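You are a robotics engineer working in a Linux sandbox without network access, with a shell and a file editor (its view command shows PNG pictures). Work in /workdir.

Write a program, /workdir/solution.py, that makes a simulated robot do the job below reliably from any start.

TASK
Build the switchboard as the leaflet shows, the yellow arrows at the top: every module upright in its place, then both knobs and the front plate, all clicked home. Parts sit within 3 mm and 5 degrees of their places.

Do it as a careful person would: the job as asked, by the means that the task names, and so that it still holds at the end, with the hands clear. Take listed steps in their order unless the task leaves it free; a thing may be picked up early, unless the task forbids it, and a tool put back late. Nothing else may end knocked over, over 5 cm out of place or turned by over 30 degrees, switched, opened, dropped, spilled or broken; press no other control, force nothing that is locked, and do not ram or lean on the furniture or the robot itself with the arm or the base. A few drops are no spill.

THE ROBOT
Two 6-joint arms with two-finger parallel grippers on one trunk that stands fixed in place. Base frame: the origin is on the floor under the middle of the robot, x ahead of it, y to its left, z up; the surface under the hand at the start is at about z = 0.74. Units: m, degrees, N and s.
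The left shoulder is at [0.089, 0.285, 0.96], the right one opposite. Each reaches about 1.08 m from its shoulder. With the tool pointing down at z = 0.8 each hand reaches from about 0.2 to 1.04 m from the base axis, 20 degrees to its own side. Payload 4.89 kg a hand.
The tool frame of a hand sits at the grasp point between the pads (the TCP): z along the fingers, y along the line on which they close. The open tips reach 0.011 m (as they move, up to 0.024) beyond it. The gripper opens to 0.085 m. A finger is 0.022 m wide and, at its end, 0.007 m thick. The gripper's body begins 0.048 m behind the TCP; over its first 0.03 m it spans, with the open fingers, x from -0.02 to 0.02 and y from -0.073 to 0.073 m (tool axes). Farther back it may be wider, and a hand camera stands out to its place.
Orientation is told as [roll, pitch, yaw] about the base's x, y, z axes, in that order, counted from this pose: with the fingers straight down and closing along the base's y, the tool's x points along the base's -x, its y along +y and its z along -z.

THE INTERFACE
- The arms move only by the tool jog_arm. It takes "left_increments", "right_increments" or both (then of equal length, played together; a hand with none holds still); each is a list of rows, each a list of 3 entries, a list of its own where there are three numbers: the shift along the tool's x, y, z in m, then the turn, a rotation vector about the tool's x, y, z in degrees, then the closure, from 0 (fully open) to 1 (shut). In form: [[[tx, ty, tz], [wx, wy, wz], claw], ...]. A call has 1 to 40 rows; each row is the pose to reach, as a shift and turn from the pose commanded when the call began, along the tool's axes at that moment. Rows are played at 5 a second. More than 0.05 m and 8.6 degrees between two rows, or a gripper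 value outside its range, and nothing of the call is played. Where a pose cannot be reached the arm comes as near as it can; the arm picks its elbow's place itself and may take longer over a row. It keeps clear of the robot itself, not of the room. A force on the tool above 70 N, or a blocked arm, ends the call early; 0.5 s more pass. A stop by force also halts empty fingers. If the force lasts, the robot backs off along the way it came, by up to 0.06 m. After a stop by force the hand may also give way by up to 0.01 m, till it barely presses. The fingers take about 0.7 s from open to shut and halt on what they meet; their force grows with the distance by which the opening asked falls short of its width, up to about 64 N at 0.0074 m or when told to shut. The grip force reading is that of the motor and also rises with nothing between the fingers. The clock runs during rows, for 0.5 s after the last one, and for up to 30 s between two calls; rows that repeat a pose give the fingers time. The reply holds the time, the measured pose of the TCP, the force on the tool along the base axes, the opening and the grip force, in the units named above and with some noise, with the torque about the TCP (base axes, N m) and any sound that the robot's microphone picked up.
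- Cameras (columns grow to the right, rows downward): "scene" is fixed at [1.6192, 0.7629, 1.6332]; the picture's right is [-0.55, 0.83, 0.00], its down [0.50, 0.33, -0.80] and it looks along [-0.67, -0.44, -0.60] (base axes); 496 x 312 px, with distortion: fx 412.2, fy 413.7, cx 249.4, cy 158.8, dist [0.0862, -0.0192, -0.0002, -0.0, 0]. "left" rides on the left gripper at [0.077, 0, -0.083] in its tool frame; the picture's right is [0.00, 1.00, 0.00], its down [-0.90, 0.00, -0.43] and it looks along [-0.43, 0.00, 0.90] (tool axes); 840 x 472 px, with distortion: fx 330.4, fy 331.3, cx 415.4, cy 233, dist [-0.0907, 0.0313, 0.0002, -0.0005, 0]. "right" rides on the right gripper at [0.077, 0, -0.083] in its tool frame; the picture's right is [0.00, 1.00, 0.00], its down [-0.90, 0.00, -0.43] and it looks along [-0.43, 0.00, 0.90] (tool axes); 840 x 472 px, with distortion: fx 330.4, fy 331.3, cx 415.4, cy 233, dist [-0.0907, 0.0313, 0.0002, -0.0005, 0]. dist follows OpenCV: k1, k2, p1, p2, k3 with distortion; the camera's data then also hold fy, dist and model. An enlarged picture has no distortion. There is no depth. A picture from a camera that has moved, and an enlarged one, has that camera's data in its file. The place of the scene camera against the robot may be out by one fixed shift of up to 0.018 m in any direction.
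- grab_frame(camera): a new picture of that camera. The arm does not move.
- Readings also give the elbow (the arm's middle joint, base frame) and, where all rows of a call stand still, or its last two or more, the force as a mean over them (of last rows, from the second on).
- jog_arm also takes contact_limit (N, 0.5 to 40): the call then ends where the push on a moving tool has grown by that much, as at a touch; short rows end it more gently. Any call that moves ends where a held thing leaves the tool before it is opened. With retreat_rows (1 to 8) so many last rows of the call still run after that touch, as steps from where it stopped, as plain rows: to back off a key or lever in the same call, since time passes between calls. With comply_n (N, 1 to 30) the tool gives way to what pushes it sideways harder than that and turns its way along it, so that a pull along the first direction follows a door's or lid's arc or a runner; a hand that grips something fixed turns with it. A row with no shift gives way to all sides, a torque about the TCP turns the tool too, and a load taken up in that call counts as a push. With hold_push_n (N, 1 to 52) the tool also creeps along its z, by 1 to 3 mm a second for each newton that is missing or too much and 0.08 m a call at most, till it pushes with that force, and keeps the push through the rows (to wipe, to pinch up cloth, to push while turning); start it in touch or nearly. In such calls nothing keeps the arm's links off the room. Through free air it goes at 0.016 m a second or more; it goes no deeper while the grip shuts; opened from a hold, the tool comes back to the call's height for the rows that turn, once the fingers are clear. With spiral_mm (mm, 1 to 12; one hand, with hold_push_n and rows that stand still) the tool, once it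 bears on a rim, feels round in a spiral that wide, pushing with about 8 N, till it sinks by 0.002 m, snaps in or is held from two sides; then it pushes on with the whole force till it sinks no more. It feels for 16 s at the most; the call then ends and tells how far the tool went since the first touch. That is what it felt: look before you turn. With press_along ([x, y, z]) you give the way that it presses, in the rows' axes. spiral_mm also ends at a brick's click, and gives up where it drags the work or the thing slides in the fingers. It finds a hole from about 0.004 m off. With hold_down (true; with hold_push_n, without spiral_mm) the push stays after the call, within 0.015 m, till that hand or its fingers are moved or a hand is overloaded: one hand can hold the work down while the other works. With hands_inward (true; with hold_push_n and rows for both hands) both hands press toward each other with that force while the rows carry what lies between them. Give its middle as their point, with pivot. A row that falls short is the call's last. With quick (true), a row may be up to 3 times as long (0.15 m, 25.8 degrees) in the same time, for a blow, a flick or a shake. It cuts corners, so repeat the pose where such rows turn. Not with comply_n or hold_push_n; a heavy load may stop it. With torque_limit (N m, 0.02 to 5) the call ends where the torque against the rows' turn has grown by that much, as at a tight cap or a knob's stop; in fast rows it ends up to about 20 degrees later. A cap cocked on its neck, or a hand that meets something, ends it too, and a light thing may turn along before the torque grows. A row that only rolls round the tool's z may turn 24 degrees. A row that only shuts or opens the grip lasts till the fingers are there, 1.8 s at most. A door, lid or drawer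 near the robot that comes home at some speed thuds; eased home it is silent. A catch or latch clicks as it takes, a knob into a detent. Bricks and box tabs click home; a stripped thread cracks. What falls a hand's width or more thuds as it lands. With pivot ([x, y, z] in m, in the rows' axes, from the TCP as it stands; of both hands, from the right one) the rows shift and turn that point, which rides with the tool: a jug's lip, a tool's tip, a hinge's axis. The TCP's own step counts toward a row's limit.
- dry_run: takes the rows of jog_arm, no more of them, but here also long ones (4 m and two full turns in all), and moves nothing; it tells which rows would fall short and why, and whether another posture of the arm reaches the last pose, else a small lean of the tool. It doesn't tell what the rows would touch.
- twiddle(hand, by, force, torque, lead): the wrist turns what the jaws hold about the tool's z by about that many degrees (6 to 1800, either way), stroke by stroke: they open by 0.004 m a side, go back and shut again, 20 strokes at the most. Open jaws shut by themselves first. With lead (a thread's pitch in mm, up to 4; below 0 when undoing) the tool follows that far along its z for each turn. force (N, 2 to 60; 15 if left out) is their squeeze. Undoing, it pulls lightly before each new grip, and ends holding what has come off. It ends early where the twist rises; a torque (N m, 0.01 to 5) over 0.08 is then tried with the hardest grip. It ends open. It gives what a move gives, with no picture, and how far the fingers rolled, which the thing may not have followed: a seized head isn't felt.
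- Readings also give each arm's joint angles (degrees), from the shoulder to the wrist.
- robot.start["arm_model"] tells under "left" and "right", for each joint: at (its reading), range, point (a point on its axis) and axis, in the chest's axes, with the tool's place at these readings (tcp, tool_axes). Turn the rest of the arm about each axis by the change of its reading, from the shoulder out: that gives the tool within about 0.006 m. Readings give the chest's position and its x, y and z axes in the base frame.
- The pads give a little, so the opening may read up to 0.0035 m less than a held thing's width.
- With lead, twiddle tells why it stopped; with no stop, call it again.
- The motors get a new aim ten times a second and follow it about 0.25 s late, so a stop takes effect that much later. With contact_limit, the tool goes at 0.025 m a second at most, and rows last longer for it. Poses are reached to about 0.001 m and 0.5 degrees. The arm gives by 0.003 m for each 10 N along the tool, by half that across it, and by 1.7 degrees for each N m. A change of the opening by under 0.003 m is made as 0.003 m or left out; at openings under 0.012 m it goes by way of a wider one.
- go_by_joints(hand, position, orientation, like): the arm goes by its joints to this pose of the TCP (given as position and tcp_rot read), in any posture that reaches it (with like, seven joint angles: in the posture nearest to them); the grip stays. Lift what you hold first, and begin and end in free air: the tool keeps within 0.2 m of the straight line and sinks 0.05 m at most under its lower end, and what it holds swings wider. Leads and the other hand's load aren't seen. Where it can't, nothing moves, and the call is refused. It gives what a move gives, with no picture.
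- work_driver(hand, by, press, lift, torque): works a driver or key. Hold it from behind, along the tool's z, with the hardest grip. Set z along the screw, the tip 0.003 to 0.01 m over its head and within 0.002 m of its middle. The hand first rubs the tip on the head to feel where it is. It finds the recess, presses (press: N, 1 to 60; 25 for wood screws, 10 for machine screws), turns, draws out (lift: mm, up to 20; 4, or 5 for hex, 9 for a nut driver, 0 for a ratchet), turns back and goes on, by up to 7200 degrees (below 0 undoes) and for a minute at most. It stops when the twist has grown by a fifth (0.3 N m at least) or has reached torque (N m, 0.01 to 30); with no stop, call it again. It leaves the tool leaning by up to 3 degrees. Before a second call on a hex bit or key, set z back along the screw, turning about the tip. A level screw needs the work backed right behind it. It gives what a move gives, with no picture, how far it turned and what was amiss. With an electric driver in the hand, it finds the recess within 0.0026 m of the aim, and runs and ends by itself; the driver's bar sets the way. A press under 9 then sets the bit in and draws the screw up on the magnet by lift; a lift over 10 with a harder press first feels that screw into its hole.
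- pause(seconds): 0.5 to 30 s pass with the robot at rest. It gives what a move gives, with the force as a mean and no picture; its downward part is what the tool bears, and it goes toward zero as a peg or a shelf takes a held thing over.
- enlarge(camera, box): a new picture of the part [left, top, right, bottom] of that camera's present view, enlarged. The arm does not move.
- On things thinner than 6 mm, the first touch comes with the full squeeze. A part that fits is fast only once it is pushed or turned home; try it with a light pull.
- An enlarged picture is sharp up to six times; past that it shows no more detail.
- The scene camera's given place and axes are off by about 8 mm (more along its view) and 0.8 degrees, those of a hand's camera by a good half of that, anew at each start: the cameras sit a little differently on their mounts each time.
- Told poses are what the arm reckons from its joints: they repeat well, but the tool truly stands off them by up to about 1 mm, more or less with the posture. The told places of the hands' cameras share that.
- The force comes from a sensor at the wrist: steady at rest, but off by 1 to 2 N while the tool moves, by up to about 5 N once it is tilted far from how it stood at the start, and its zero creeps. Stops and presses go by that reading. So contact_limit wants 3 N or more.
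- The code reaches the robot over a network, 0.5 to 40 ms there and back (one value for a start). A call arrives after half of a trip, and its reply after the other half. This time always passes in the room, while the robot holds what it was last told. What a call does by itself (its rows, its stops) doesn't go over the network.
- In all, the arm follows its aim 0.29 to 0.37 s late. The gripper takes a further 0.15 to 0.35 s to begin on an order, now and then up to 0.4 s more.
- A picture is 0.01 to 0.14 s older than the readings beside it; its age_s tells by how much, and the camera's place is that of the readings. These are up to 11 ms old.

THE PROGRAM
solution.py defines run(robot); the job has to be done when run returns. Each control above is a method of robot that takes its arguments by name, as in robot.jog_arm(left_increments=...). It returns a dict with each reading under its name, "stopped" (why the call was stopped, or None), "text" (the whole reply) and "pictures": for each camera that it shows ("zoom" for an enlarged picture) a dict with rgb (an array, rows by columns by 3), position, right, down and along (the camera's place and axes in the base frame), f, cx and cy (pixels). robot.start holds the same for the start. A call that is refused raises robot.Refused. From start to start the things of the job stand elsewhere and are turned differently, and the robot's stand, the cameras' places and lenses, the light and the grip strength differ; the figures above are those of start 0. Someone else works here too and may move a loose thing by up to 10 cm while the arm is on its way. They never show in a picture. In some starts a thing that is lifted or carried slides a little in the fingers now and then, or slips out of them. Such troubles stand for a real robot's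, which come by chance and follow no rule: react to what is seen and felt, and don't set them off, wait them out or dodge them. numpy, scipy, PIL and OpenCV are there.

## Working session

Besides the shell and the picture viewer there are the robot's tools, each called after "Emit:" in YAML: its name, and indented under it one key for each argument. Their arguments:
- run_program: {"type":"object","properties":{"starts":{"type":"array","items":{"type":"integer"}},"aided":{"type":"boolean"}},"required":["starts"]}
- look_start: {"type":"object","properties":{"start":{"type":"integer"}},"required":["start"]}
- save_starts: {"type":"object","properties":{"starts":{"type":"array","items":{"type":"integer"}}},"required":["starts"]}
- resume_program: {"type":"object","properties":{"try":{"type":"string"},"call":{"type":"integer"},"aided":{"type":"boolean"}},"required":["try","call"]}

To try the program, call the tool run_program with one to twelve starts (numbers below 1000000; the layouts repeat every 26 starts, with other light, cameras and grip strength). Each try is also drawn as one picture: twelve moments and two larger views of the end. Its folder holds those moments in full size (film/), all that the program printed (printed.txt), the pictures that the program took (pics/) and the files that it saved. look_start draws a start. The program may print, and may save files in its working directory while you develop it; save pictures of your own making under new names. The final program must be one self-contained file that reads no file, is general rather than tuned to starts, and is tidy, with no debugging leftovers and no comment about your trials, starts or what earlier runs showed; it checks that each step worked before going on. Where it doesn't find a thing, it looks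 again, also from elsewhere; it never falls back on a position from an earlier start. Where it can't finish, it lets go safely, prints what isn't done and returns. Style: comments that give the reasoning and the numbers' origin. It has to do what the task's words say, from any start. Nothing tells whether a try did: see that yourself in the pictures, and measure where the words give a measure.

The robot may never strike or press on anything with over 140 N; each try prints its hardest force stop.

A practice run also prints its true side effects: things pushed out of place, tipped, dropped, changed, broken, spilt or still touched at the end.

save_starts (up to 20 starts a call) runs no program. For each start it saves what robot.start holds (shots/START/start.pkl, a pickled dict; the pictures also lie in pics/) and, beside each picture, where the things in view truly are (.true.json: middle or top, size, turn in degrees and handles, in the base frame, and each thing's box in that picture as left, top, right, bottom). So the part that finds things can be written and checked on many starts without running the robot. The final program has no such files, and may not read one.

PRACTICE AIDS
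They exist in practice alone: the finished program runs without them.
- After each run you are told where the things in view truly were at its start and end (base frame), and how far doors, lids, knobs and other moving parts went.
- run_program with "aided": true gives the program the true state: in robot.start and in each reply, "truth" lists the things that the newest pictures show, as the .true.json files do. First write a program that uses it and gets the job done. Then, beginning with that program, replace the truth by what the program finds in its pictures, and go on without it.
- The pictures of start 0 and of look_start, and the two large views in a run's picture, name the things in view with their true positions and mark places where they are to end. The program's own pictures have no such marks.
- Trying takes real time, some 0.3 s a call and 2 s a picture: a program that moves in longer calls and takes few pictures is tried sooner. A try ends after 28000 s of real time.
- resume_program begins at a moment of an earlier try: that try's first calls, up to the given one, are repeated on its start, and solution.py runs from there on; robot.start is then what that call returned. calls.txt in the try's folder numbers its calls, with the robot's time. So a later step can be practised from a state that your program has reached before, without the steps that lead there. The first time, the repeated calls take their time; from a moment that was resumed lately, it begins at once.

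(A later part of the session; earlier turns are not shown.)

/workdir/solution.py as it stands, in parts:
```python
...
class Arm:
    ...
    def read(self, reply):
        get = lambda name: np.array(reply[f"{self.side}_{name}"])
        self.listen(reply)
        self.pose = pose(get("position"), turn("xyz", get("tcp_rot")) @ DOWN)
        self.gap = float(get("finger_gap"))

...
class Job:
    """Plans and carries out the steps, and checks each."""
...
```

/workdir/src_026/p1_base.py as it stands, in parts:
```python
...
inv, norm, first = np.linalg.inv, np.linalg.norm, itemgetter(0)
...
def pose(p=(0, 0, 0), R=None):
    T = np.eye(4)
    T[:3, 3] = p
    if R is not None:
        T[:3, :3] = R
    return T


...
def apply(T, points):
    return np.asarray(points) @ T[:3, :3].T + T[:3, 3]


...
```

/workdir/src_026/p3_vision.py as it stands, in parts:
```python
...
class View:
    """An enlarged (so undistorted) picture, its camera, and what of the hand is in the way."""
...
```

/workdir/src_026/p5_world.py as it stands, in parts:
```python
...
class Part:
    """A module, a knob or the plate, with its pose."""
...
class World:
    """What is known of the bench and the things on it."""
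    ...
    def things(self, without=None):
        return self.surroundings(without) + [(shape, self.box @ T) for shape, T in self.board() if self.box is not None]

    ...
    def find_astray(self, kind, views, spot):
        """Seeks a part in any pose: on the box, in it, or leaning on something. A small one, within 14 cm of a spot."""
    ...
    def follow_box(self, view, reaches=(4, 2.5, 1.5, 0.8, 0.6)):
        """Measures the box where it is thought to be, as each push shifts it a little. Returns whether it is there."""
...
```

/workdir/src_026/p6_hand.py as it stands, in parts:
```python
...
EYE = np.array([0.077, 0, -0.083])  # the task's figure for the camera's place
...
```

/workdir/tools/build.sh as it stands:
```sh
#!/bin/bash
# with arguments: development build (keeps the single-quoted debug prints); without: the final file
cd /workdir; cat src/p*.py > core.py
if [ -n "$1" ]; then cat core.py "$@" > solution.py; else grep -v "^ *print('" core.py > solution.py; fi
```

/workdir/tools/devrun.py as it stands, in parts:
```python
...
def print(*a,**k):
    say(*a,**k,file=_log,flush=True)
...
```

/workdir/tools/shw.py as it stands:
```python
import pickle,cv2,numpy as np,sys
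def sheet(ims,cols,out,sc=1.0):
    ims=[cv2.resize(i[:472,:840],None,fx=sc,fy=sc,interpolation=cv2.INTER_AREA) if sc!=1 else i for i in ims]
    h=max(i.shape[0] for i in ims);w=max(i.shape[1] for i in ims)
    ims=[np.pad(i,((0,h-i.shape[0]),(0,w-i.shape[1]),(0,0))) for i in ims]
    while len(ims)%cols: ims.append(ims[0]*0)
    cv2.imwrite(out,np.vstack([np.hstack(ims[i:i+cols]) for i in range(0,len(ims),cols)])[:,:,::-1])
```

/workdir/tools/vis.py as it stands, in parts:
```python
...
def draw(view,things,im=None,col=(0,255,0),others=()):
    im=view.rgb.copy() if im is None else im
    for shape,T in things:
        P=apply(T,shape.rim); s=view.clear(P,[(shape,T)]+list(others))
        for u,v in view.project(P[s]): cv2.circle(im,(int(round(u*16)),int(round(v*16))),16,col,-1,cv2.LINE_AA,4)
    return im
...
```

View /workdir/view/a.png

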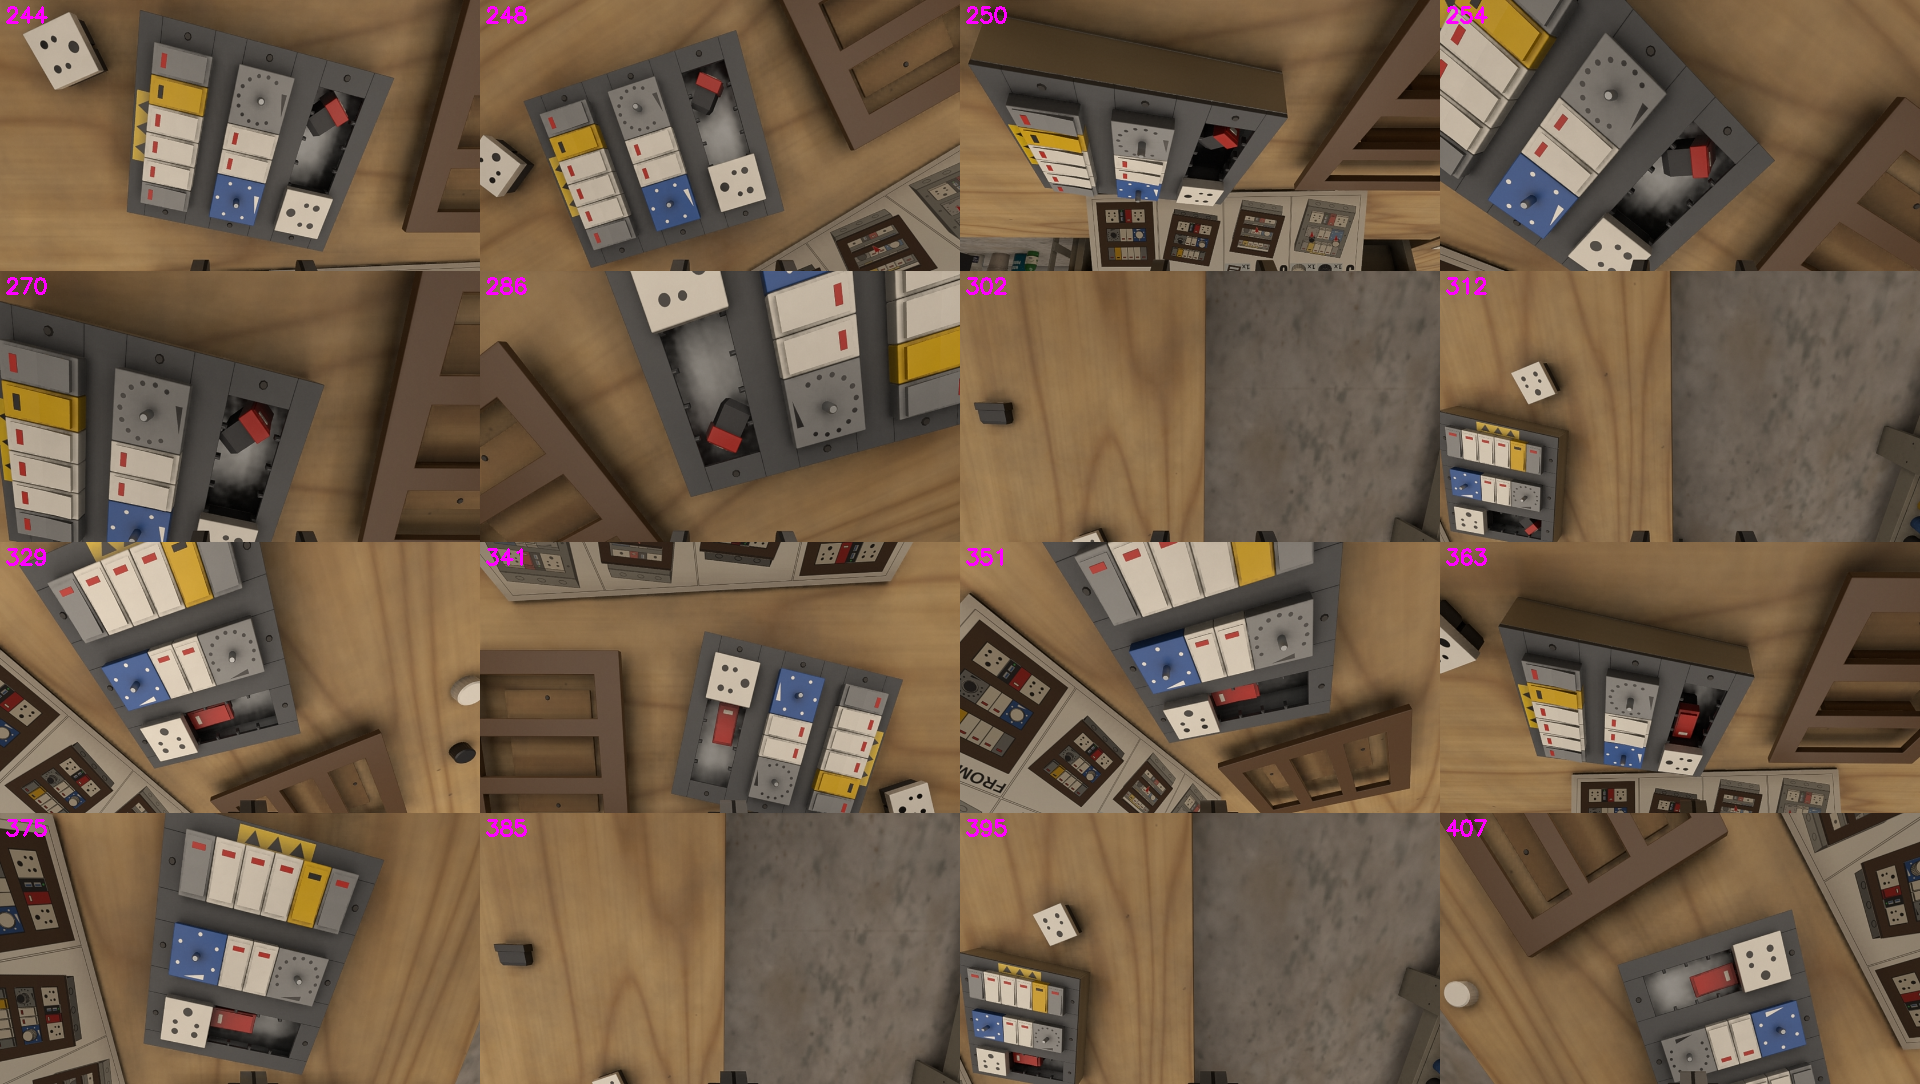

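```bash
cd /workdir && cat tools/drops.py; echo -----; cat tools/res.py; echo -----; cat tools/res2.py; echo ----; cat tools/sub.py tools/lg.sh tools/rs.py; ls runs | cut -d_ -f1 | uniq -c | tr '\n' ' '; grep -l "no way to take" runs/*/log.txt; nproc
```

```text
DROP_KINDS={'fan regulator':0.7,'dimmer':0.7,'five-pin insert':0.6,'light switch':0.03,'two-way switch':0.03,'charger':0.08,'power switch':0.05,'bell push':0.05,'white knob':0.25,'black knob':0.25,'front plate':1.0}
def _rng(J):
    if not hasattr(J,'rng'): J.rng=np.random.default_rng(int(J.world.box[0,3]*1e7)); J.dropped=Counter()
    return J.rng
def _drop(J):
    kind=J.hand.held.kind
    J.arm.play([J.arm.aim],J.arm.gap+0.012); J.hand.held=None; J.arm.play([J.arm.aim])
    raise Trouble(f'TEST DROP {kind}')
_lower=Job.lower_onto
def lower_onto(J,seat):
    hand,load=J.hand,J.hand.held
    r=_rng(J); n=len(J.to_do)
    if J.dropped[n]<(2 if load.flat else 1):
        J.dropped[n]+=1
        if r.random()<DROP_KINDS[load.kind]:
            S=J.world.box@seat; low=0.053 if not (load.flat or load.round) else 0.045
            u=r.random()
            if u<0.35: S=shifted(spun(S,r.normal(0,4)),[*r.normal(0,0.005,2),low])
            elif load.flat:
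                T=raised(S@inv(load.T),low); line=J.arm.line(J.arm.aim,T,0.01,hand.reach.spin_between(J.arm.aim,T))
                S=line[int(len(line)*r.uniform(0.25,0.95))]@load.T
            else:
                p=apply(J.world.box,[r.uniform(-0.09,0.07),r.uniform(-0.09,0.09),0])
                S=spun(S,r.normal(0,20)); S[:2,3]=(p[:2]+S[:2,3]*0.3)/1.3; S=raised(S,low)
            try: hand.go(S@inv(load.T))
            except Trouble: return _lower(J,seat)
            _drop(J)
    return _lower(J,seat)
Job.lower_onto=lower_onto
_put=Job.put_down
def put_down(J,S,*a):
    r=_rng(J); load=J.hand.held
    if load.flat and not J.dropped['carry']:
        J.dropped['carry']+=1
        if r.random()<0.6:
            T=raised(S@inv(load.T),CARRY); line=J.arm.line(J.arm.aim,T,0.01,J.hand.reach.spin_between(J.arm.aim,T))
            try: J.hand.go(line[int(len(line)*r.uniform(0,0.8))])
            except Trouble: return _put(J,S,*a)
            _drop(J)
    return _put(J,S,*a)
Job.put_down=put_down
-----

def run(robot):
    S=pickle.loads(base64.b64decode(STATE))
    J=thaw(Logged(robot,CALL),S)
    try:
        J.hand.held=None if not J.hand.holds() else J.hand.held
        J.recover(False)
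        while J.to_do:
            print('==',J.to_do[0].kind); J.persist(J.do,J.to_do[0]); J.to_do.pop(0)
        print('The switchboard is built.')
    except Exception: print(traceback.format_exc())
    J.leave()
-----

def run(robot):
    S=pickle.loads(base64.b64decode(STATE))
    J=thaw(Logged(robot,CALL),S)
    try:
        w,hand,arm=J.world,J.hand,J.arm
        print('clicks at start',arm.clicks); arm.clicks=1; J.clicks_before=0
        step=J.to_do[0]
        w.loose.remove(min(w.loose,key=lambda p:norm(p.middle-[0.5831,0.2464,0.7583])))
        T=arm.pose.copy(); arm.opening=0
        hand.let_go(2*step.shape.high[1]+7*MM); w.fitted.append(step); hand.withdraw(raised(T,0.05))
        print('clicks',arm.clicks)
        for _ in range(2):
            print('==',J.to_do[0].kind); J.persist(J.do,J.to_do[0]); J.to_do.pop(0)
    except Exception: print(traceback.format_exc())
    J.leave()
----
def sub(path,old,new):
    s=open('/workdir/src/'+path).read(); assert s.count(old)==1,(path,s.count(old),old); open('/workdir/src/'+path,'w').write(s.replace(old,new))
#!/bin/bash
# lg.sh run from to [all]
awk -v n=$2 -v m=$3 -v all=$4 '/^  #/{k=substr($1,2)+0} k>=n && k<=m && (all || !/^  #/){print (/^  #/?"":k " ") $0}' /workdir/runs/$1/log.txt | grep -v "settled\|^[0-9]* stock" | cut -c1-${W:-150}
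"""short summary of run folders: python3 tools/rs.py 016"""
import sys,glob,re
for d in sorted(sum([glob.glob(f'/workdir/runs/{a}*') for a in sys.argv[1:]],[]),key=lambda d:(d.split('_')[0],int(d.split('start')[-1]))):
    try: L=open(d+'/log.txt').read().splitlines()
    except OSError: print(d,'no log'); continue
    step='setup'; n=0; t=0; out=[]; call=0; snaps=0; thuds=0
    for l in L:
        if l.startswith('  #'):
            w=l.split(); call=w[0]
            if w[1]!='look': t=float(w[1])
            snaps+='snap' in l; 
            if 'heard' in l and 'snap' not in l: out.append(f'   {call} {step}: '+l[l.index('heard'):][:60])
        elif l.startswith('=='): n+=1; step=f'{n}.{l[3:]}'
        elif l.startswith(('Trouble','astray','Not done','Traceback','The switch')) or l.startswith('press at') and n<17 or 'Error' in l or 'Refused' in l: out.append(f'   {call} {step}: {l[:130]}')
    print(d.split('/')[-1],f't={t:.0f} calls={call} snaps={snaps}'); print('\n'.join(out))
      1 002       1 004       1 005       1 006       1 007       1 008       4 009       4 010       1 011       1 012       1 013       1 014       2 015      12 016       8 017       8 018      10 019      11 020       8 021       1 022      12 023       1 024      12 025      12 026 runs/016_start1/log.txt
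runs/016_start3/log.txt
runs/016_start5/log.txt
runs/016_start8/log.txt
runs/017_start13/log.txt
runs/017_start14/log.txt
runs/017_start15/log.txt
runs/017_start18/log.txt
runs/019_start0/log.txt
runs/019_start6/log.txt
runs/019_start7/log.txt
runs/020_start32/log.txt
runs/021_start38/log.txt
runs/022_start38/log.txt
2
```

```bash
cd /workdir && grep -c "left the tool\|slipped out" runs/0{16,17,18,19,20,23,25}*/log.txt | awk -F: '{split($1,a,"/"); split(a[2],b,"_"); s[b[1]]+=$2; n[b[1]]++} END{for(k in s) print k,n[k],s[k]}' | sort; grep -H "^astray" runs/0{20,23,25}*/log.txt | cut -c1-200 | head -50; grep -n "print('" src/*.py | cut -c1-220
```

```text
016 12 12
017 8 4
018 8 8
019 10 25
020 11 10
023 12 14
025 12 17
runs/020_start27/log.txt:astray fan regulator [0.8514 0.0934 0.8108] [0.852  0.0939 0.7996] [ 0.0613 -0.5165  0.8541] 1.41 0.85 16473
runs/020_start32/log.txt:astray dimmer [0.6093 0.2051 0.7699] [0.6122 0.1933 0.7627] [-0.3281  0.9317  0.1557] 1.1 0.78 10385
runs/020_start32/log.txt:astray front plate [0.7973 0.1855 0.7749] [0.8276 0.0807 0.7916] [ 0.0058 -0.0006  1.    ] 0.78 0.88 94498
runs/020_start32/log.txt:astray front plate [0.797  0.1855 0.7749] [0.8275 0.0807 0.7916] [ 0.0048 -0.001   1.    ] 0.75 0.87 91203
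runs/020_start34/log.txt:astray black knob [0.7701 0.1731 0.7897] [0.785  0.1859 0.7742] [ 0.9266 -0.3759  0.0007] 0.0 0.0 0
runs/020_start34/log.txt:astray black knob [0.7901 0.2681 0.8297] [0.7441 0.2582 0.8821] [-0.0381  0.9663 -0.2548] 1.44 0.13 -54
runs/020_start34/log.txt:astray black knob [0.8051 0.1331 0.7897] [0.8066 0.1224 0.7772] [ 0.351   0.4844 -0.8013] 0.41 0.8 103
runs/020_start34/log.txt:astray black knob [0.8201 0.2031 0.8047] [0.8275 0.2019 0.7703] [-0.4048  0.3558  0.8424] 0.0 0.0 0
runs/023_start117/log.txt:astray front plate [0.8258 0.1808 0.7746] [0.7829 0.1247 0.7989] [-0.0706  0.2776  0.9581] 1.14 0.81 121245
runs/023_start117/log.txt:astray front plate [0.8258 0.1806 0.7746] [0.7829 0.1247 0.7989] [-0.0706  0.2776  0.9581] 1.14 0.81 121371
runs/023_start117/log.txt:astray front plate [0.7805 0.1958 0.8196] [0.7447 0.1243 0.7973] [-0.1155  0.1927  0.9744] 1.05 0.86 120478
runs/025_start54/log.txt:astray fan regulator [0.8481 0.172  0.8058] [0.8462 0.1942 0.803 ] [-0.0502  0.4956  0.8671] 0.36 0.88 8519
runs/025_start57/log.txt:astray front plate [0.7839 0.2012 0.7748] [0.7503 0.2599 0.7877] [-0.3317 -0.2867  0.8988] 1.69 0.85 159082
runs/025_start58/log.txt:astray five-pin insert [0.8713 0.144  0.795 ] [0.8606 0.1536 0.7816] [-0.0051  0.0143  0.9999] 0.94 0.96 14673
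runs/025_start59/log.txt:astray power switch [0.808  0.1316 0.7903] [0.8083 0.1115 0.7949] [-0.3348 -0.5376  0.7739] 0.49 0.77 4110
src/p5_world.py:204:            print('plate', height, share, T[:3, 3])
src/p5_world.py:232:            print('astray', kind, place, part.middle, part.T[:3, 2], round(part.match, 2), round(part.share, 2), round(rating))
src/p5_world.py:243:        print('box', np.round(shares, 2), (T - self.box)[:2, 3] * 1e3, round(wrap(heading(T[:, 0]) - heading(self.box[:, 0])), 2))
src/p5_world.py:302:            print('seen', part.kind, part.share, part.match)
src/p6_hand.py:61:        print('held', load.kind, round(share, 2), (apply(d := inv(view.tool) @ T @ inv(load.T), load.middle) - load.middle) * 1e3, Rotation.from_matrix(d[:3, :3]).as_rotvec(degrees=True))
src/p6_hand.py:137:        print('settled', _, off, (better - arm.pose)[:2, 3] * 1e3)
src/p7_job.py:142:        print('stock', [(p.kind, p.middle.round(3).tolist(), int(p.upright)) for p in self.world.loose], 'missing', self.missing())
src/p7_job.py:186:        print('cal', len(close), round(share, 2), world.bench)
src/p7_job.py:273:        print('took', part.kind, part.middle, arm.gap, round(awkwardness(T)))
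src/p7_job.py:386:        print('put', (arm.pose[2, 3] - T[2, 3]) * 1e3)
src/p7_job.py:480:        print('proud', (self.arm.pose[2, 3] - T[2, 3]) * 1e3)
src/p7_job.py:497:        print('pushed', (arm.pose[2, 3] - T[2, 3]) * 1e3)
src/p7_job.py:512:        print('plate lies', heights * 1e3, (inv(world.box) @ plate.T)[:2, 3] * 1e3, plate.share)
src/p7_job.py:534:        print('press at', (hand.lowest() - self.world.bench - point[2]) * 1e3)
src/p7_job.py:536:        print('pressed', (hand.lowest() - self.world.bench - point[2]) * 1e3, self.arm.clicks - self.clicks_before)
src/p7_job.py:585:        print('recover', bool(box_seen), self.missing())
src/p7_job.py:615:            print('==', self.to_do[0].kind)
```

```bash
cd /workdir && python3 tools/rs.py 021 022 | cut -c1-140 | head -150
```

```text
021_start38 t=1503 calls=#758 snaps=15
   #174 7.fan regulator: Trouble: TEST DROP fan regulator
   #188 7.fan regulator: astray fan regulator [0.8645 0.2725 0.7906] [0.8605 0.2515 0.7991] [-0.0067  0.5459  0.8378] 0.15 0.83 5646
   #291 10.dimmer: Trouble: TEST DROP dimmer
   #305 10.dimmer: astray dimmer [0.8106 0.2653 0.7906] [0.8307 0.2533 0.8078] [ 0.0922 -0.7892  0.6072] 0.24 0.8 5750
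   #343 11.five-pin insert: Trouble: TEST DROP five-pin insert
   #357 11.five-pin insert: astray five-pin insert [0.865  0.2924 0.7956] [0.8671 0.3134 0.7941] [ 0.0075 -0.6375 -0.7704] -0.09 0.7 458
   #357 11.five-pin insert: astray five-pin insert [0.875  0.2924 0.8156] [0.8671 0.3134 0.7941] [ 0.0074 -0.6377 -0.7702] -0.1 0.7 525
   #357 11.five-pin insert: astray five-pin insert [1.     0.2624 0.7556] [0.9566 0.2081 0.7338] [-0.8247  0.3181 -0.4676] 0.46 0.2 -162
   #357 11.five-pin insert: astray five-pin insert [1.025  0.2624 0.7506] [1.0163 0.2263 0.74  ] [ 0.5709 -0.5878  0.5732] -1.18 0.46 -1729
   #379 11.five-pin insert: astray five-pin insert [0.8613 0.2896 0.8006] [0.8676 0.3137 0.7935] [ 0.0174 -0.6344 -0.7728] 0.12 0.7 2107
   #507 14.five-pin insert: Trouble: TEST DROP five-pin insert
   #521 14.five-pin insert: astray five-pin insert [0.8809 0.2837 0.8306] [0.8958 0.2862 0.812 ] [-0.0138 -0.5487  0.8359] 0.7 0.87 12110
   #557 15.white knob: Trouble: TEST DROP white knob
   #571 15.white knob: astray white knob [0.8675 0.2814 0.7956] [0.8654 0.2791 0.802 ] [-0.0106  0.684   0.7294] 0.92 0.8 3502
   #621 16.black knob: Trouble: TEST DROP black knob
   #629 16.black knob: Trouble: no way to take the black knob
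   #637 16.black knob: Trouble: the black knob isn't where it was
   #651 16.black knob: astray black knob [1.0495 0.3615 0.8306] [1.0909 0.3975 0.8239] [-0.013   0.9966 -0.0816] 0.42 0.39 -507
   #651 16.black knob: astray black knob [1.0645 0.3715 0.8206] [1.089  0.396  0.8299] [ 0.0023  0.9965 -0.0839] 0.44 0.41 -393
   #651 16.black knob: astray black knob [1.0295 0.3615 0.8306] [1.0383 0.4021 0.8498] [ 0.7972  0.4701 -0.3787] 0.32 0.2 -1748
   #651 16.black knob: astray black knob [1.0745 0.3565 0.8306] [1.0915 0.3996 0.8205] [-0.3638  0.8419 -0.3987] 0.47 0.22 -1058
   #673 16.black knob: astray black knob [0.9785 0.2146 0.7806] [0.992  0.2224 0.749 ] [-0.7561  0.0128 -0.6543] -1.25 1.0 -64
   #673 16.black knob: astray black knob [0.9735 0.1946 0.7856] [0.9994 0.2038 0.7514] [-0.9744  0.2161  0.0617] 0.86 0.54 100
   #673 16.black knob: astray black knob [0.9935 0.2196 0.7606] [0.9984 0.2229 0.7566] [ 0.966  -0.0164 -0.258 ] 1.07 0.42 156
   #673 16.black knob: astray black knob [0.9635 0.2096 0.7956] [0.9937 0.2107 0.7471] [-0.748  -0.0051 -0.6637] -1.03 1.0 5
   #677 16.black knob: astray black knob [0.9706 0.2556 0.8006] [0.9767 0.2763 0.762 ] [-0.4096  0.7402 -0.5333] 1.76 0.71 447
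   #679 16.black knob: Trouble: the black knob isn't where it was
   #701 16.black knob: Trouble: no way to take the black knob
   #709 16.black knob: Trouble: the black knob isn't where it was
   #717 16.black knob: Trouble: no way to take the black knob
   #725 16.black knob: Trouble: no way to take the black knob
   #747 16.black knob: Trouble: the black knob isn't where it was
   #755 16.black knob: Trouble: no way to take the black knob
   #755 16.black knob: Not done (too many tries): black knob, front plate
021_start39 t=1105 calls=#599 snaps=17
   #137 5.bell push: Trouble: TEST DROP bell push
   #151 5.bell push: astray bell push [0.7614 0.0004 0.7897] [ 0.7672 -0.0157  0.7831] [-0.0225 -0.012   0.9997] 0.61 0.74 4264
   #156 5.bell push: press at 0.9757219463499209
   #281 11.five-pin insert: Trouble: TEST DROP five-pin insert
   #295 11.five-pin insert: astray five-pin insert [0.7561 0.0937 0.7897] [0.7633 0.1168 0.7933] [ 0.0035 -0.534   0.8455] 0.85 0.88 13122
   #374 14.five-pin insert: Trouble: TEST DROP five-pin insert
   #388 14.five-pin insert: astray five-pin insert [0.743  0.1007 0.7997] [0.756  0.1155 0.8003] [0.3366 0.4164 0.8446] 0.61 0.87 10698
   #481 17.front plate: Trouble: TEST DROP front plate
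   #509 17.front plate: astray front plate [0.6211 0.1398 0.7747] [0.6872 0.1027 0.7844] [-0.2975  0.0454  0.9536] 1.39 0.85 141507
   #531 17.front plate: Trouble: TEST DROP front plate
   #559 17.front plate: astray front plate [0.7861 0.1697 0.7747] [0.8049 0.0526 0.8018] [0.0075 0.0015 1.    ] 0.33 0.87 61391
   #596 17.front plate: The switchboard is built.
021_start40 t=1203 calls=#663 snaps=17
   #142 7.fan regulator: Trouble: TEST DROP fan regulator
   #156 7.fan regulator: astray fan regulator [0.8557 0.1459 0.8098] [0.8617 0.1343 0.7953] [-0.3448  0.86   -0.3762] 0.73 0.67 6362
   #170 7.fan regulator: Trouble: no fan regulator is to be seen
   #275 10.dimmer: Trouble: TEST DROP dimmer
   #289 10.dimmer: astray dimmer [0.9247 0.1848 0.8148] [0.9262 0.1719 0.8075] [-0.0046 -0.0075  1.    ] 1.11 0.87 15028
   #313 11.five-pin insert: Trouble: TEST DROP five-pin insert
   #327 11.five-pin insert: astray five-pin insert [0.8185 0.1034 0.7998] [0.8284 0.1069 0.8112] [-0.1071 -0.5609  0.8209] 0.73 0.84 11599
   #405 14.five-pin insert: Trouble: TEST DROP five-pin insert
   #419 14.five-pin insert: astray five-pin insert [0.8961 0.158  0.8098] [0.8899 0.1395 0.8153] [-0.0187 -0.055   0.9983] 0.57 0.89 11662
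   #490 17.front plate: Trouble: TEST DROP front plate
   #518 17.front plate: astray front plate [0.783  0.1747 0.7748] [0.8012 0.072  0.7995] [-0.1997 -0.0956  0.9752] 0.83 0.9 100796
   #527 17.front plate: Trouble: TEST DROP front plate
   #555 17.front plate: astray front plate [0.783  0.1745 0.7748] [0.7804 0.0101 0.7593] [-0.1296 -0.4205  0.898 ] 0.69 0.42 368
   #555 17.front plate: astray front plate [0.798  0.0245 0.7748] [0.7891 0.0108 0.7601] [-0.1595 -0.4781  0.8637] 0.8 0.37 -1158
   #555 17.front plate: astray front plate [0.918  0.2345 0.7748] [0.8305 0.1091 0.7513] [0.6399 0.112  0.7603] 1.46 0.37 10446
   #555 17.front plate: astray front plate [0.708  0.0995 0.8198] [0.7762 0.0025 0.7824] [-0.1392 -0.2185  0.9659] 0.68 0.9 70367
   #578 17.front plate: Trouble: TEST DROP front plate
   #606 17.front plate: astray front plate [0.783  0.1745 0.7748] [0.8775 0.128  0.803 ] [-0.02    0.0077  0.9998] 0.99 0.88 116640
   #660 17.front plate: The switchboard is built.
021_start41 t=1245 calls=#667 snaps=17
   #167 7.fan regulator: Trouble: TEST DROP fan regulator
   #181 7.fan regulator: astray fan regulator [0.878  0.0796 0.8047] [0.8649 0.0932 0.7975] [-0.4949 -0.0455  0.8677] 1.26 0.88 16849
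   #368 14.five-pin insert: Trouble: TEST DROP five-pin insert
   #382 14.five-pin insert: astray five-pin insert [0.8588 0.1945 0.8297] [0.8611 0.1904 0.8112] [ 0.7913 -0.0255  0.6108] 1.13 0.73 10593
   #433 16.black knob: Trouble: TEST DROP black knob
   #501 17.front plate: Trouble: TEST DROP front plate
   #551 17.front plate: Trouble: TEST DROP front plate
   #579 17.front plate: astray front plate [0.787  0.2408 0.7747] [0.7654 0.1419 0.8063] [-0.2162 -0.0238  0.9761] 0.91 0.87 116599
   #588 17.front plate: Trouble: TEST DROP front plate
   #616 17.front plate: astray front plate [0.8022 0.2411 0.7747] [0.7699 0.1322 0.8034] [ 0.008  -0.0205  0.9998] 0.74 0.84 94360
   #664 17.front plate: The switchboard is built.
021_start42 t=1569 calls=#814 snaps=17
   #56 2.light switch: Trouble: TEST DROP light switch
   #70 2.light switch: astray light switch [0.8939 0.1901 0.7944] [0.8885 0.2087 0.792 ] [-0.0972 -0.7595 -0.6432] 0.89 0.65 4697
   #241 7.fan regulator: Trouble: TEST DROP fan regulator
   #257 7.fan regulator: astray light switch [0.8165 0.25   0.8244] [0.8779 0.244  0.9053] [-0.1977  0.1228  0.9725] 0.0 0.0 0
   #257 7.fan regulator: astray light switch [0.7015 0.245  0.8194] [0.6549 0.2894 0.868 ] [0.0027 0.1477 0.989 ] 2.07 0.67 2058
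   #257 7.fan regulator: astray fan regulator [0.7915 0.235  0.7944] [0.8036 0.217  0.7879] [ 0.0171  0.6333 -0.7737] 0.23 0.79 5155
   #312 8.light switch: Trouble: the light switch isn't where it was
   #403 10.dimmer: Trouble: TEST DROP dimmer
   #417 10.dimmer: astray dimmer [0.8259 0.1971 0.8044] [0.811  0.1798 0.816 ] [-0.1948 -0.4893  0.8501] 0.43 0.78 6560
   #453 11.five-pin insert: Trouble: TEST DROP five-pin insert
   #467 11.five-pin insert: astray five-pin insert [0.9101 0.2648 0.8044] [0.8958 0.2647 0.8012] [-0.0054  0.0088  0.9999] 1.29 0.86 16572
   #532 13.charger: Trouble: TEST DROP charger
   #611 16.black knob: Trouble: TEST DROP black knob
   #625 16.black knob: astray black knob [0.8495 0.2118 0.8044] [0.8502 0.2087 0.8064] [-0.003  -0.0644  0.9979] 1.44 0.85 4317
   #649 17.front plate: Trouble: TEST DROP front plate
   #677 17.front plate: astray front plate [0.9137 0.092  0.7744] [0.9961 0.1622 0.7861] [ 0.193  -0.0058  0.9812] 1.92 0.94 106322
   #702 17.front plate: Trouble: TEST DROP front plate
   #722 17.front plate: astray front plate [0.8537 0.287  0.8194] [0.7894 0.2037 0.8058] [-0.1486  0.0203  0.9887] 0.95 0.91 136086
   #724 17.front plate: astray front plate [0.8537 0.2867 0.8194] [0.7894 0.2037 0.8058] [-0.1486  0.0203  0.9887] 0.95 0.91 136095
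   #733 17.front plate: Trouble: TEST DROP front plate
   #761 17.front plate: astray front plate [0.8837 0.3019 0.8194] [0.8392 0.2142 0.803 ] [0.025  0.0051 0.9997] 1.17 0.88 127601
   #811 17.front plate: The switchboard is built.
021_start43 t=1366 calls=#691 snaps=17
   #166 7.fan regulator: Trouble: TEST DROP fan regulator
   #180 7.fan regulator: astray fan regulator [0.9088 0.3239 0.815 ] [0.9085 0.3223 0.8076] [-0.0027  0.0046  1.    ] 1.68 0.9 21022
   #204 8.light switch: Trouble: TEST DROP light switch
   #218 8.light switch: astray light switch [0.8633 0.339  0.795 ] [0.8795 0.3288 0.794 ] [-0.4217  0.2905  0.8589] 0.91 0.81 6979
   #270 10.dimmer: Trouble: TEST DROP dimmer
   #284 10.dimmer: astray dimmer [0.8956 0.3403 0.805 ] [0.8998 0.3508 0.798 ] [-0.7096 -0.6774  0.1941] 0.39 0.81 6772
   #298 10.dimmer: Trouble: no dimmer is to be seen
   #318 10.dimmer: astray dimmer [0.5302 0.1922 0.78  ] [0.5164 0.1998 0.7615] [-0.6428 -0.7582  0.1094] 0.96 0.79 10087
   #354 11.five-pin insert: Trouble: TEST DROP five-pin insert
   #370 11.five-pin insert: astray five-pin insert [0.9623 0.2831 0.79  ] [0.9367 0.2894 0.7937] [ 0.4165 -0.4864 -0.7681] 0.21 0.82 6116
   #521 17.front plate: Trouble: TEST DROP front plate
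   #549 17.front plate: astray front plate [0.8904 0.426  0.82  ] [0.9605 0.4549 0.7869] [0.1329 0.1435 0.9807] 2.03 0.93 83592
   #574 17.front plate: Trouble: TEST DROP front plate
   #594 17.front plate: astray front plate [0.8154 0.246  0.775 ] [0.8732 0.3085 0.8033] [-0.0065 -0.0192  0.9998] 0.81 0.93 107196
   #596 17.front plate: astray front plate [0.8157 0.246  0.775 ] [0.8732 0.3085 0.8033] [-0.0065 -0.0192  0.9998] 0.81 0.93 107151
   #605 17.front plate: Trouble: TEST DROP front plate
   #633 17.front plate: astray front plate [0.8153 0.2604 0.82  ] [0.8811 0.3266 0.7978] [0.071  0.0702 0.995 ] 1.26 0.85 112160
   #688 17.front plate: The switchboard is built.
021_start44 t=1069 calls=#581 snaps=17
   #205 8.light switch: press at 1.4012914346996295
   #244 10.dimmer: Trouble: TEST DROP dimmer
   #258 10.dimmer: astray dimmer [0.8784 0.2586 0.7745] [0.8975 0.2702 0.7565] [ 0.7652  0.6077 -0.2127] -0.15 0.36 -3198
   #258 10.dimmer: astray dimmer [0.7934 0.2136 0.8145] [0.7713 0.2257 0.7908] [-0.3165  0.8914  0.3244] -1.66 0.23 -20073
   #258 10.dimmer: astray dimmer [0.7834 0.1586 0.7895] [0.8052 0.1483 0.7875] [-0.0141 -0.003   0.9999] 0.22 0.9 7499
   #263 10.dimmer: press at 1.4352414360217434
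   #275 11.five-pin insert: Trouble: TEST DROP five-pin insert
   #289 11.five-pin insert: astray five-pin insert [0.8966 0.2366 0.8095] [0.8868 0.2251 0.8007] [-0.0108  0.0022  0.9999] 1.49 0.92 20256
   #401 17.front plate: Trouble: TEST DROP front plate
   #429 17.front plate: astray front plate [0.8504 0.2832 0.8195] [0.9284 0.2418 0.7887] [0.3594 0.1364 0.9232] 1.56 0.94 108316
   #452 17.front plate: Trouble: TEST DROP front plate
   #480 17.front plate: astray front plate [0.8501 0.2829 0.8195] [0.8438 0.1608 0.7981] [-0.0855 -0.0322  0.9958] 0.75 0.88 107675
   #503 17.front plate: Trouble: TEST DROP front plate
   #531 17.front plate: astray front plate [0.8808 0.2831 0.8195] [0.8601 0.1684 0.8025] [0.0309 0.0078 0.9995] 1.09 0.9 130560
   #578 17.front plate: The switchboard is built.
021_start45 t=1304 calls=#710 snaps=17
   #85 3.light switch: press at 1.3504828564390656
   #107 4.light switch: Trouble: TEST DROP light switch
   #121 4.light switch: astray light switch [0.8754 0.0265 0.7852] [0.8826 0.0295 0.7645] [-0.8888 -0.4404  0.127 ] 0.62 0.72 2431
   #194 5.bell push: press at 1.425252065124387
   #233 7.fan regulator: Trouble: TEST DROP fan regulator
   #247 7.fan regulator: astray fan regulator [0.8419 0.0634 0.7902] [0.8175 0.0575 0.7969] [ 0.1897 -0.975   0.1159] 0.4 0.82 7459
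   #263 7.fan regulator: Trouble: the fan regulator isn't where it was
   #271 7.fan regulator: Trouble: the fan regulator isn't where it was
   #355 10.dimmer: Trouble: TEST DROP dimmer
   #369 10.dimmer: astray dimmer [0.8387 0.0123 0.7952] [0.8233 0.0166 0.7881] [-0.0092 -0.0084  0.9999] 0.38 0.92 8845
   #374 10.dimmer: press at 1.2595479416695408
```

```bash
cd /workdir && cat > tools/upto.py <<'E'

# practice only: stop after the 11th step, so that the state is saved
_do=Job.do
def do(J,step):
    if len(J.to_do)<=6: raise SystemError('enough')
    return _do(J,step)
Job.do=do
E
tools/build.sh tools/devrun.py tools/upto.py; python3 -c "import ast;ast.parse(open('solution.py').read())"; rm -f log.txt
```

```text
(no output)
```

Emit:
run_program:
  starts: [72]

```text
start 72: the program ran to its end; ended at 432 s after 234 calls; force stops 0; side effects: none; picture: runs/027_start72/film.png
truly, at the start (base frame, m): switchboard box middle [0.843, 0.093, 0.763], turned 77.0 degrees; two-way switch middle [0.547, 0.215, 0.758], turned 150.0 degrees; light switch middle [0.64, 0.256, 0.758], turned -168.0 degrees; light switch middle [0.533, 0.086, 0.758], turned -156.0 degrees; light switch middle [0.673, 0.053, 0.758], turned 180.0 degrees; bell push middle [0.7, 0.318, 0.751], turned -57.0 degrees; two-way switch middle [0.391, 0.159, 0.758], turned 169.0 degrees; fan regulator middle [0.799, 0.328, 0.762], turned 19.0 degrees; light switch middle [0.6, -0.044, 0.758], turned 165.0 degrees; light switch middle [0.536, 0.281, 0.751], turned -88.0 degrees; light dimmer middle [0.901, 0.25, 0.762], turned -60.0 degrees; five-pin insert middle [0.327, 0.247, 0.756], turned -82.0 degrees; power switch middle [0.489, 0.196, 0.758], turned 173.0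 degrees; phone charger insert middle [0.44, 0.053, 0.75], turned -1.0 degrees; five-pin insert middle [0.66, 0.187, 0.756], turned -70.0 degrees; white fan knob middle [1.001, 0.342, 0.748], turned -16.0 degrees
truly, at the end (base frame, m): switchboard box middle [0.817, 0.106, 0.763], turned 77.0 degrees; two-way switch middle [0.765, 0.176, 0.783], turned 77.0 degrees; light switch middle [0.745, 0.088, 0.783], turned 77.0 degrees; light switch middle [0.755, 0.132, 0.783], turned 77.0 degrees; light switch middle [0.814, 0.095, 0.783], turned 77.0 degrees; bell push middle [0.76, 0.154, 0.783], turned 77.0 degrees; two-way switch middle [0.74, 0.067, 0.783], turned 77.0 degrees; fan regulator middle [0.807, 0.063, 0.787], turned 77.0 degrees; light switch middle [0.75, 0.11, 0.783], turned 77.0 degrees; light switch middle [0.82, 0.117, 0.783], turned 77.0 degrees; light dimmer middle [0.827, 0.15, 0.787], turned 77.0 degrees; five-pin insert middle [0.327, 0.247, 0.756], turned -82.0 degrees; power switch middle [0.489, 0.196, 0.758], turned 173.0 degrees; phone charger insert middle [0.44, 0.053, 0.75], turned -1.0 degrees; five-pin insert middle [0.871, 0.048, 0.781], turned 77.0 degrees; white fan knob middle [1.001, 0.342, 0.748], turned -16.0 degrees
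```

```bash
cd /workdir && ls runs/027_start72/*.pkl | tail -3; cat tools/vis.py | head -40; cat runs/026_start72/pics/$(ls runs/026_start72/pics | grep json | tail -1); head -3 runs/026_start72/calls.txt
```

```text
runs/027_start72/s7_148.pkl
runs/027_start72/s8_163.pkl
runs/027_start72/s9_191.pkl
import sys; sys.path.insert(0,'/workdir'); sys.path.insert(0,'/workdir/tools')
from core import *
import pickle,json,glob
from shw import sheet
def draw(view,things,im=None,col=(0,255,0),others=()):
    im=view.rgb.copy() if im is None else im
    for shape,T in things:
        P=apply(T,shape.rim); s=view.clear(P,[(shape,T)]+list(others))
        for u,v in view.project(P[s]): cv2.circle(im,(int(round(u*16)),int(round(v*16))),16,col,-1,cv2.LINE_AA,4)
    return im
def rest_pose(shape,R,x,y,z=0.74):
    T=pose([0,0,0],R); c=apply(T,shape.middle); T[:3,3]=[x-c[0],y-c[1],z-apply(T,shape.corners)[:,2].min()]; return T
NAMES={'phone charger insert':'charger','light dimmer':'dimmer','white fan knob':'white knob','black dimmer knob':'black knob'}
def undist(pic):
    p=dict(pic); K=np.array([[p['f'],0,p['cx']],[0,p['fy'],p['cy']],[0,0,1]]);K2=K.copy();K2[1,1]=p['f']
    p['rgb']=cv2.undistort(p['rgb'],K,np.array(p['dist']),None,K2); return p
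def truth(s):
    th={}
    for c in ['scene','right','left']:
        for t in json.load(open(f'/workdir/shots/{s%26}/pics/000_{c}.true.json'))['things']:
            t['name']=NAMES.get(t['name'],t['name']); th[(t['name'],tuple(t['centre']))]=t
    return list(th.values())
def load_setup(path):
    S=pickle.load(open(path,'rb'))
    V=[View(d,S['mount'],WOOD,d['T'],OPEN) for d in S['views']]
    wood=np.median([v.wood for v in V[:7]],0)
    V=[View(d,S['mount'],wood,d['T'],OPEN) for d in S['views']]
    W=World(); W.map_bench(V[:7]); W.box=S['box'].copy(); W.box[2,3]=0.74
    return W,V,S
def compare(W,s):
    used=set()
    for t in truth(s):
        if t['name'] not in SHAPES: continue
        c=np.array(t['centre']); p=min(W.loose,key=lambda p:norm(p.middle-c)); d=norm(p.middle-c)
        if d>0.015: print('  MISSING',t['name'],c); continue
        used.add(id(p))
        dy=wrap(heading(p.T[:3,1])-90-t['yaw']) if not p.round else 0
        bad=p.kind!=t['name'] or abs(dy)>4 or d>0.004 or p.upright!=(t['tilt']<10)
        if bad or p.match<1.1: print('  ','BAD' if bad else 'low',t['name'],p.kind,c,((p.middle-c)*1e3).round(1),round(dy,1),t['tilt'],round(p.match,2),round(p.share,2))
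    for p in W.loose:
{"position": [0.8543, 0.054, 0.9764], "right": [-0.8642, 0.5031, -0.0028], "down": [0.4533, 0.7809, 0.4298], "along": [0.2184, 0.3702, -0.9029], "f": 509.0, "cx": 419.8, "cy": 384.5, "age_s": 0.044}1 1.1 s jog_arm
2 4.1 s jog_arm
3 5.6 s jog_arm
```

```bash
cd /workdir && cat > tools/f1.py <<'E'
from vis import *
import time
np.set_printoptions(precision=3,suppress=True,linewidth=200)
def load(run='027_start72'):
    f=sorted(glob.glob(f'/workdir/runs/{run}/s11_*.pkl'))[0]; S=pickle.load(open(f,'rb'))
    w=World(); P=lambda ps:[Part(*p) for p in ps]
    w.bench,w.box,w.stand,w.leaflet=S['bench'],S['box'],S['stand'],S['leaflet']
    w.top=np.unpackbits(S['top'])[:w.top.size].reshape(w.top.shape)>0
    w.bare=np.unpackbits(S['bare'])[:w.top.size].reshape(w.top.shape)>0
    w.loose,w.fitted=[p for p in P(S['loose']) if p.kind!='power switch'],P(S['fitted'])
    return w,S
calls=[l.split() for l in open('/workdir/runs/026_start72/calls.txt') if l[0].isdigit()]
looks=[int(c[0]) for c in calls if c[3]=='enlarge']
files=sorted(glob.glob('/workdir/runs/026_start72/pics/*_zoom.png'),key=lambda f:int(f.split('/')[-1].split('_')[0]))
M=dict(zip(looks,files))
def view(n,S):
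    f=M[n]; p=json.load(open(f[:-3]+'json')); p['rgb']=cv2.imread(f)[...,::-1].copy()
    C=pose(p['position'],np.column_stack([p[k] for k in('right','down','along')]))
    local=pose(EYE,np.column_stack([[0,1,0],[-0.902,0,-0.431],[-0.431,0,0.902]]))
    return View(p,S['mount'],S['wood'],C@inv(local),0.04)
if __name__=='__main__':
  out={}
  for name,b,ns in [('c',244,(246,248,250,252)),('a',327,(329,331,333,335))]:
    w,S=load(); print(w.follow_box(view(b,S),(6,4,2.5,1.5,0.8)))
    V=[view(n,S) for n in ns]
    w.find_astray('power switch',V,apply(w.box,[0,-0.066,0.02]))
    p=w.loose[-1]; L=inv(w.box)@p.T; print(p.kind,apply(L,p.shape.middle)*1e3); print(L[:3,:3]); c=apply(L,p.shape.corners)*1e3; print(c.min(0),c.max(0))
    out[name]=(w.box,p.T)
    sheet([draw(v,[(p.shape,p.T)],others=w.things(without=p)) for v in V],2,f'/workdir/view/{name}.png',0.6)
  pickle.dump(out,open('/workdir/view/inbox.pkl','wb'))
E
cd tools && python3 f1.py
```

```text
box [0.94 0.99] [0.348 0.03 ] 0.18
True
astray power switch [0.896 0.142 0.785] [0.888 0.137 0.765] [0.797 0.586 0.144] 0.52 0.81 2896
power switch [ 45.933 -63.022  24.081]
[[ 0.652 -0.112  0.75 ]
 [ 0.758  0.091 -0.645]
 [ 0.004  0.99   0.144]]
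[ 26.172 -82.958   2.279] [ 67.131 -44.713  48.284]
box [0.93 0.92] [0.329 0.835] 0.36
True
astray power switch [0.881 0.113 0.785] [0.877 0.093 0.761] [0.013 0.005 1.   ] 0.53 0.76 2840
power switch [ -0.785 -62.202  20.096]
[[-0.033 -0.999  0.008]
 [ 0.999 -0.033 -0.012]
 [ 0.012  0.008  1.   ]]
[-23.396 -74.053   2.375] [ 21.979 -50.577  37.56 ]
```

View /workdir/view/c.png

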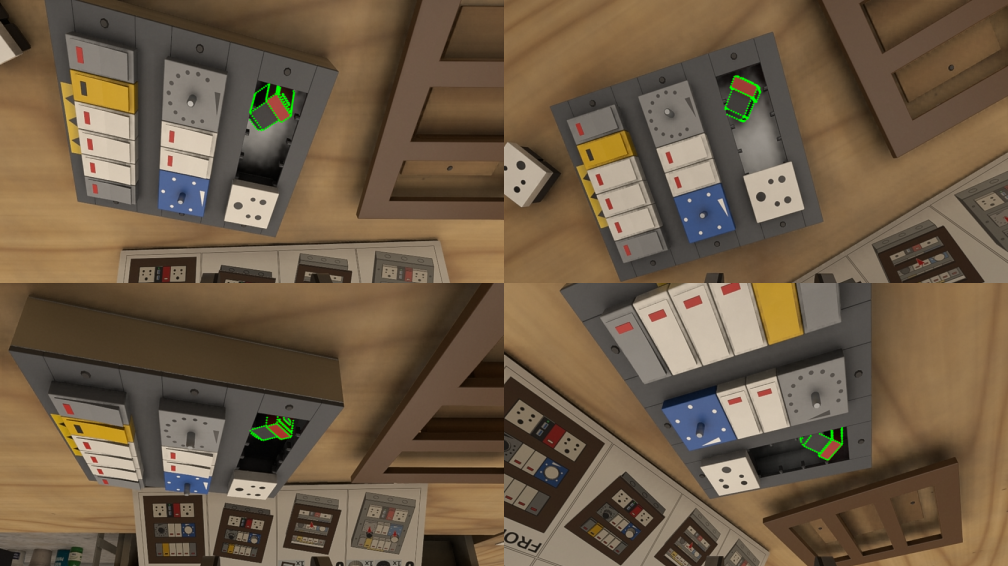

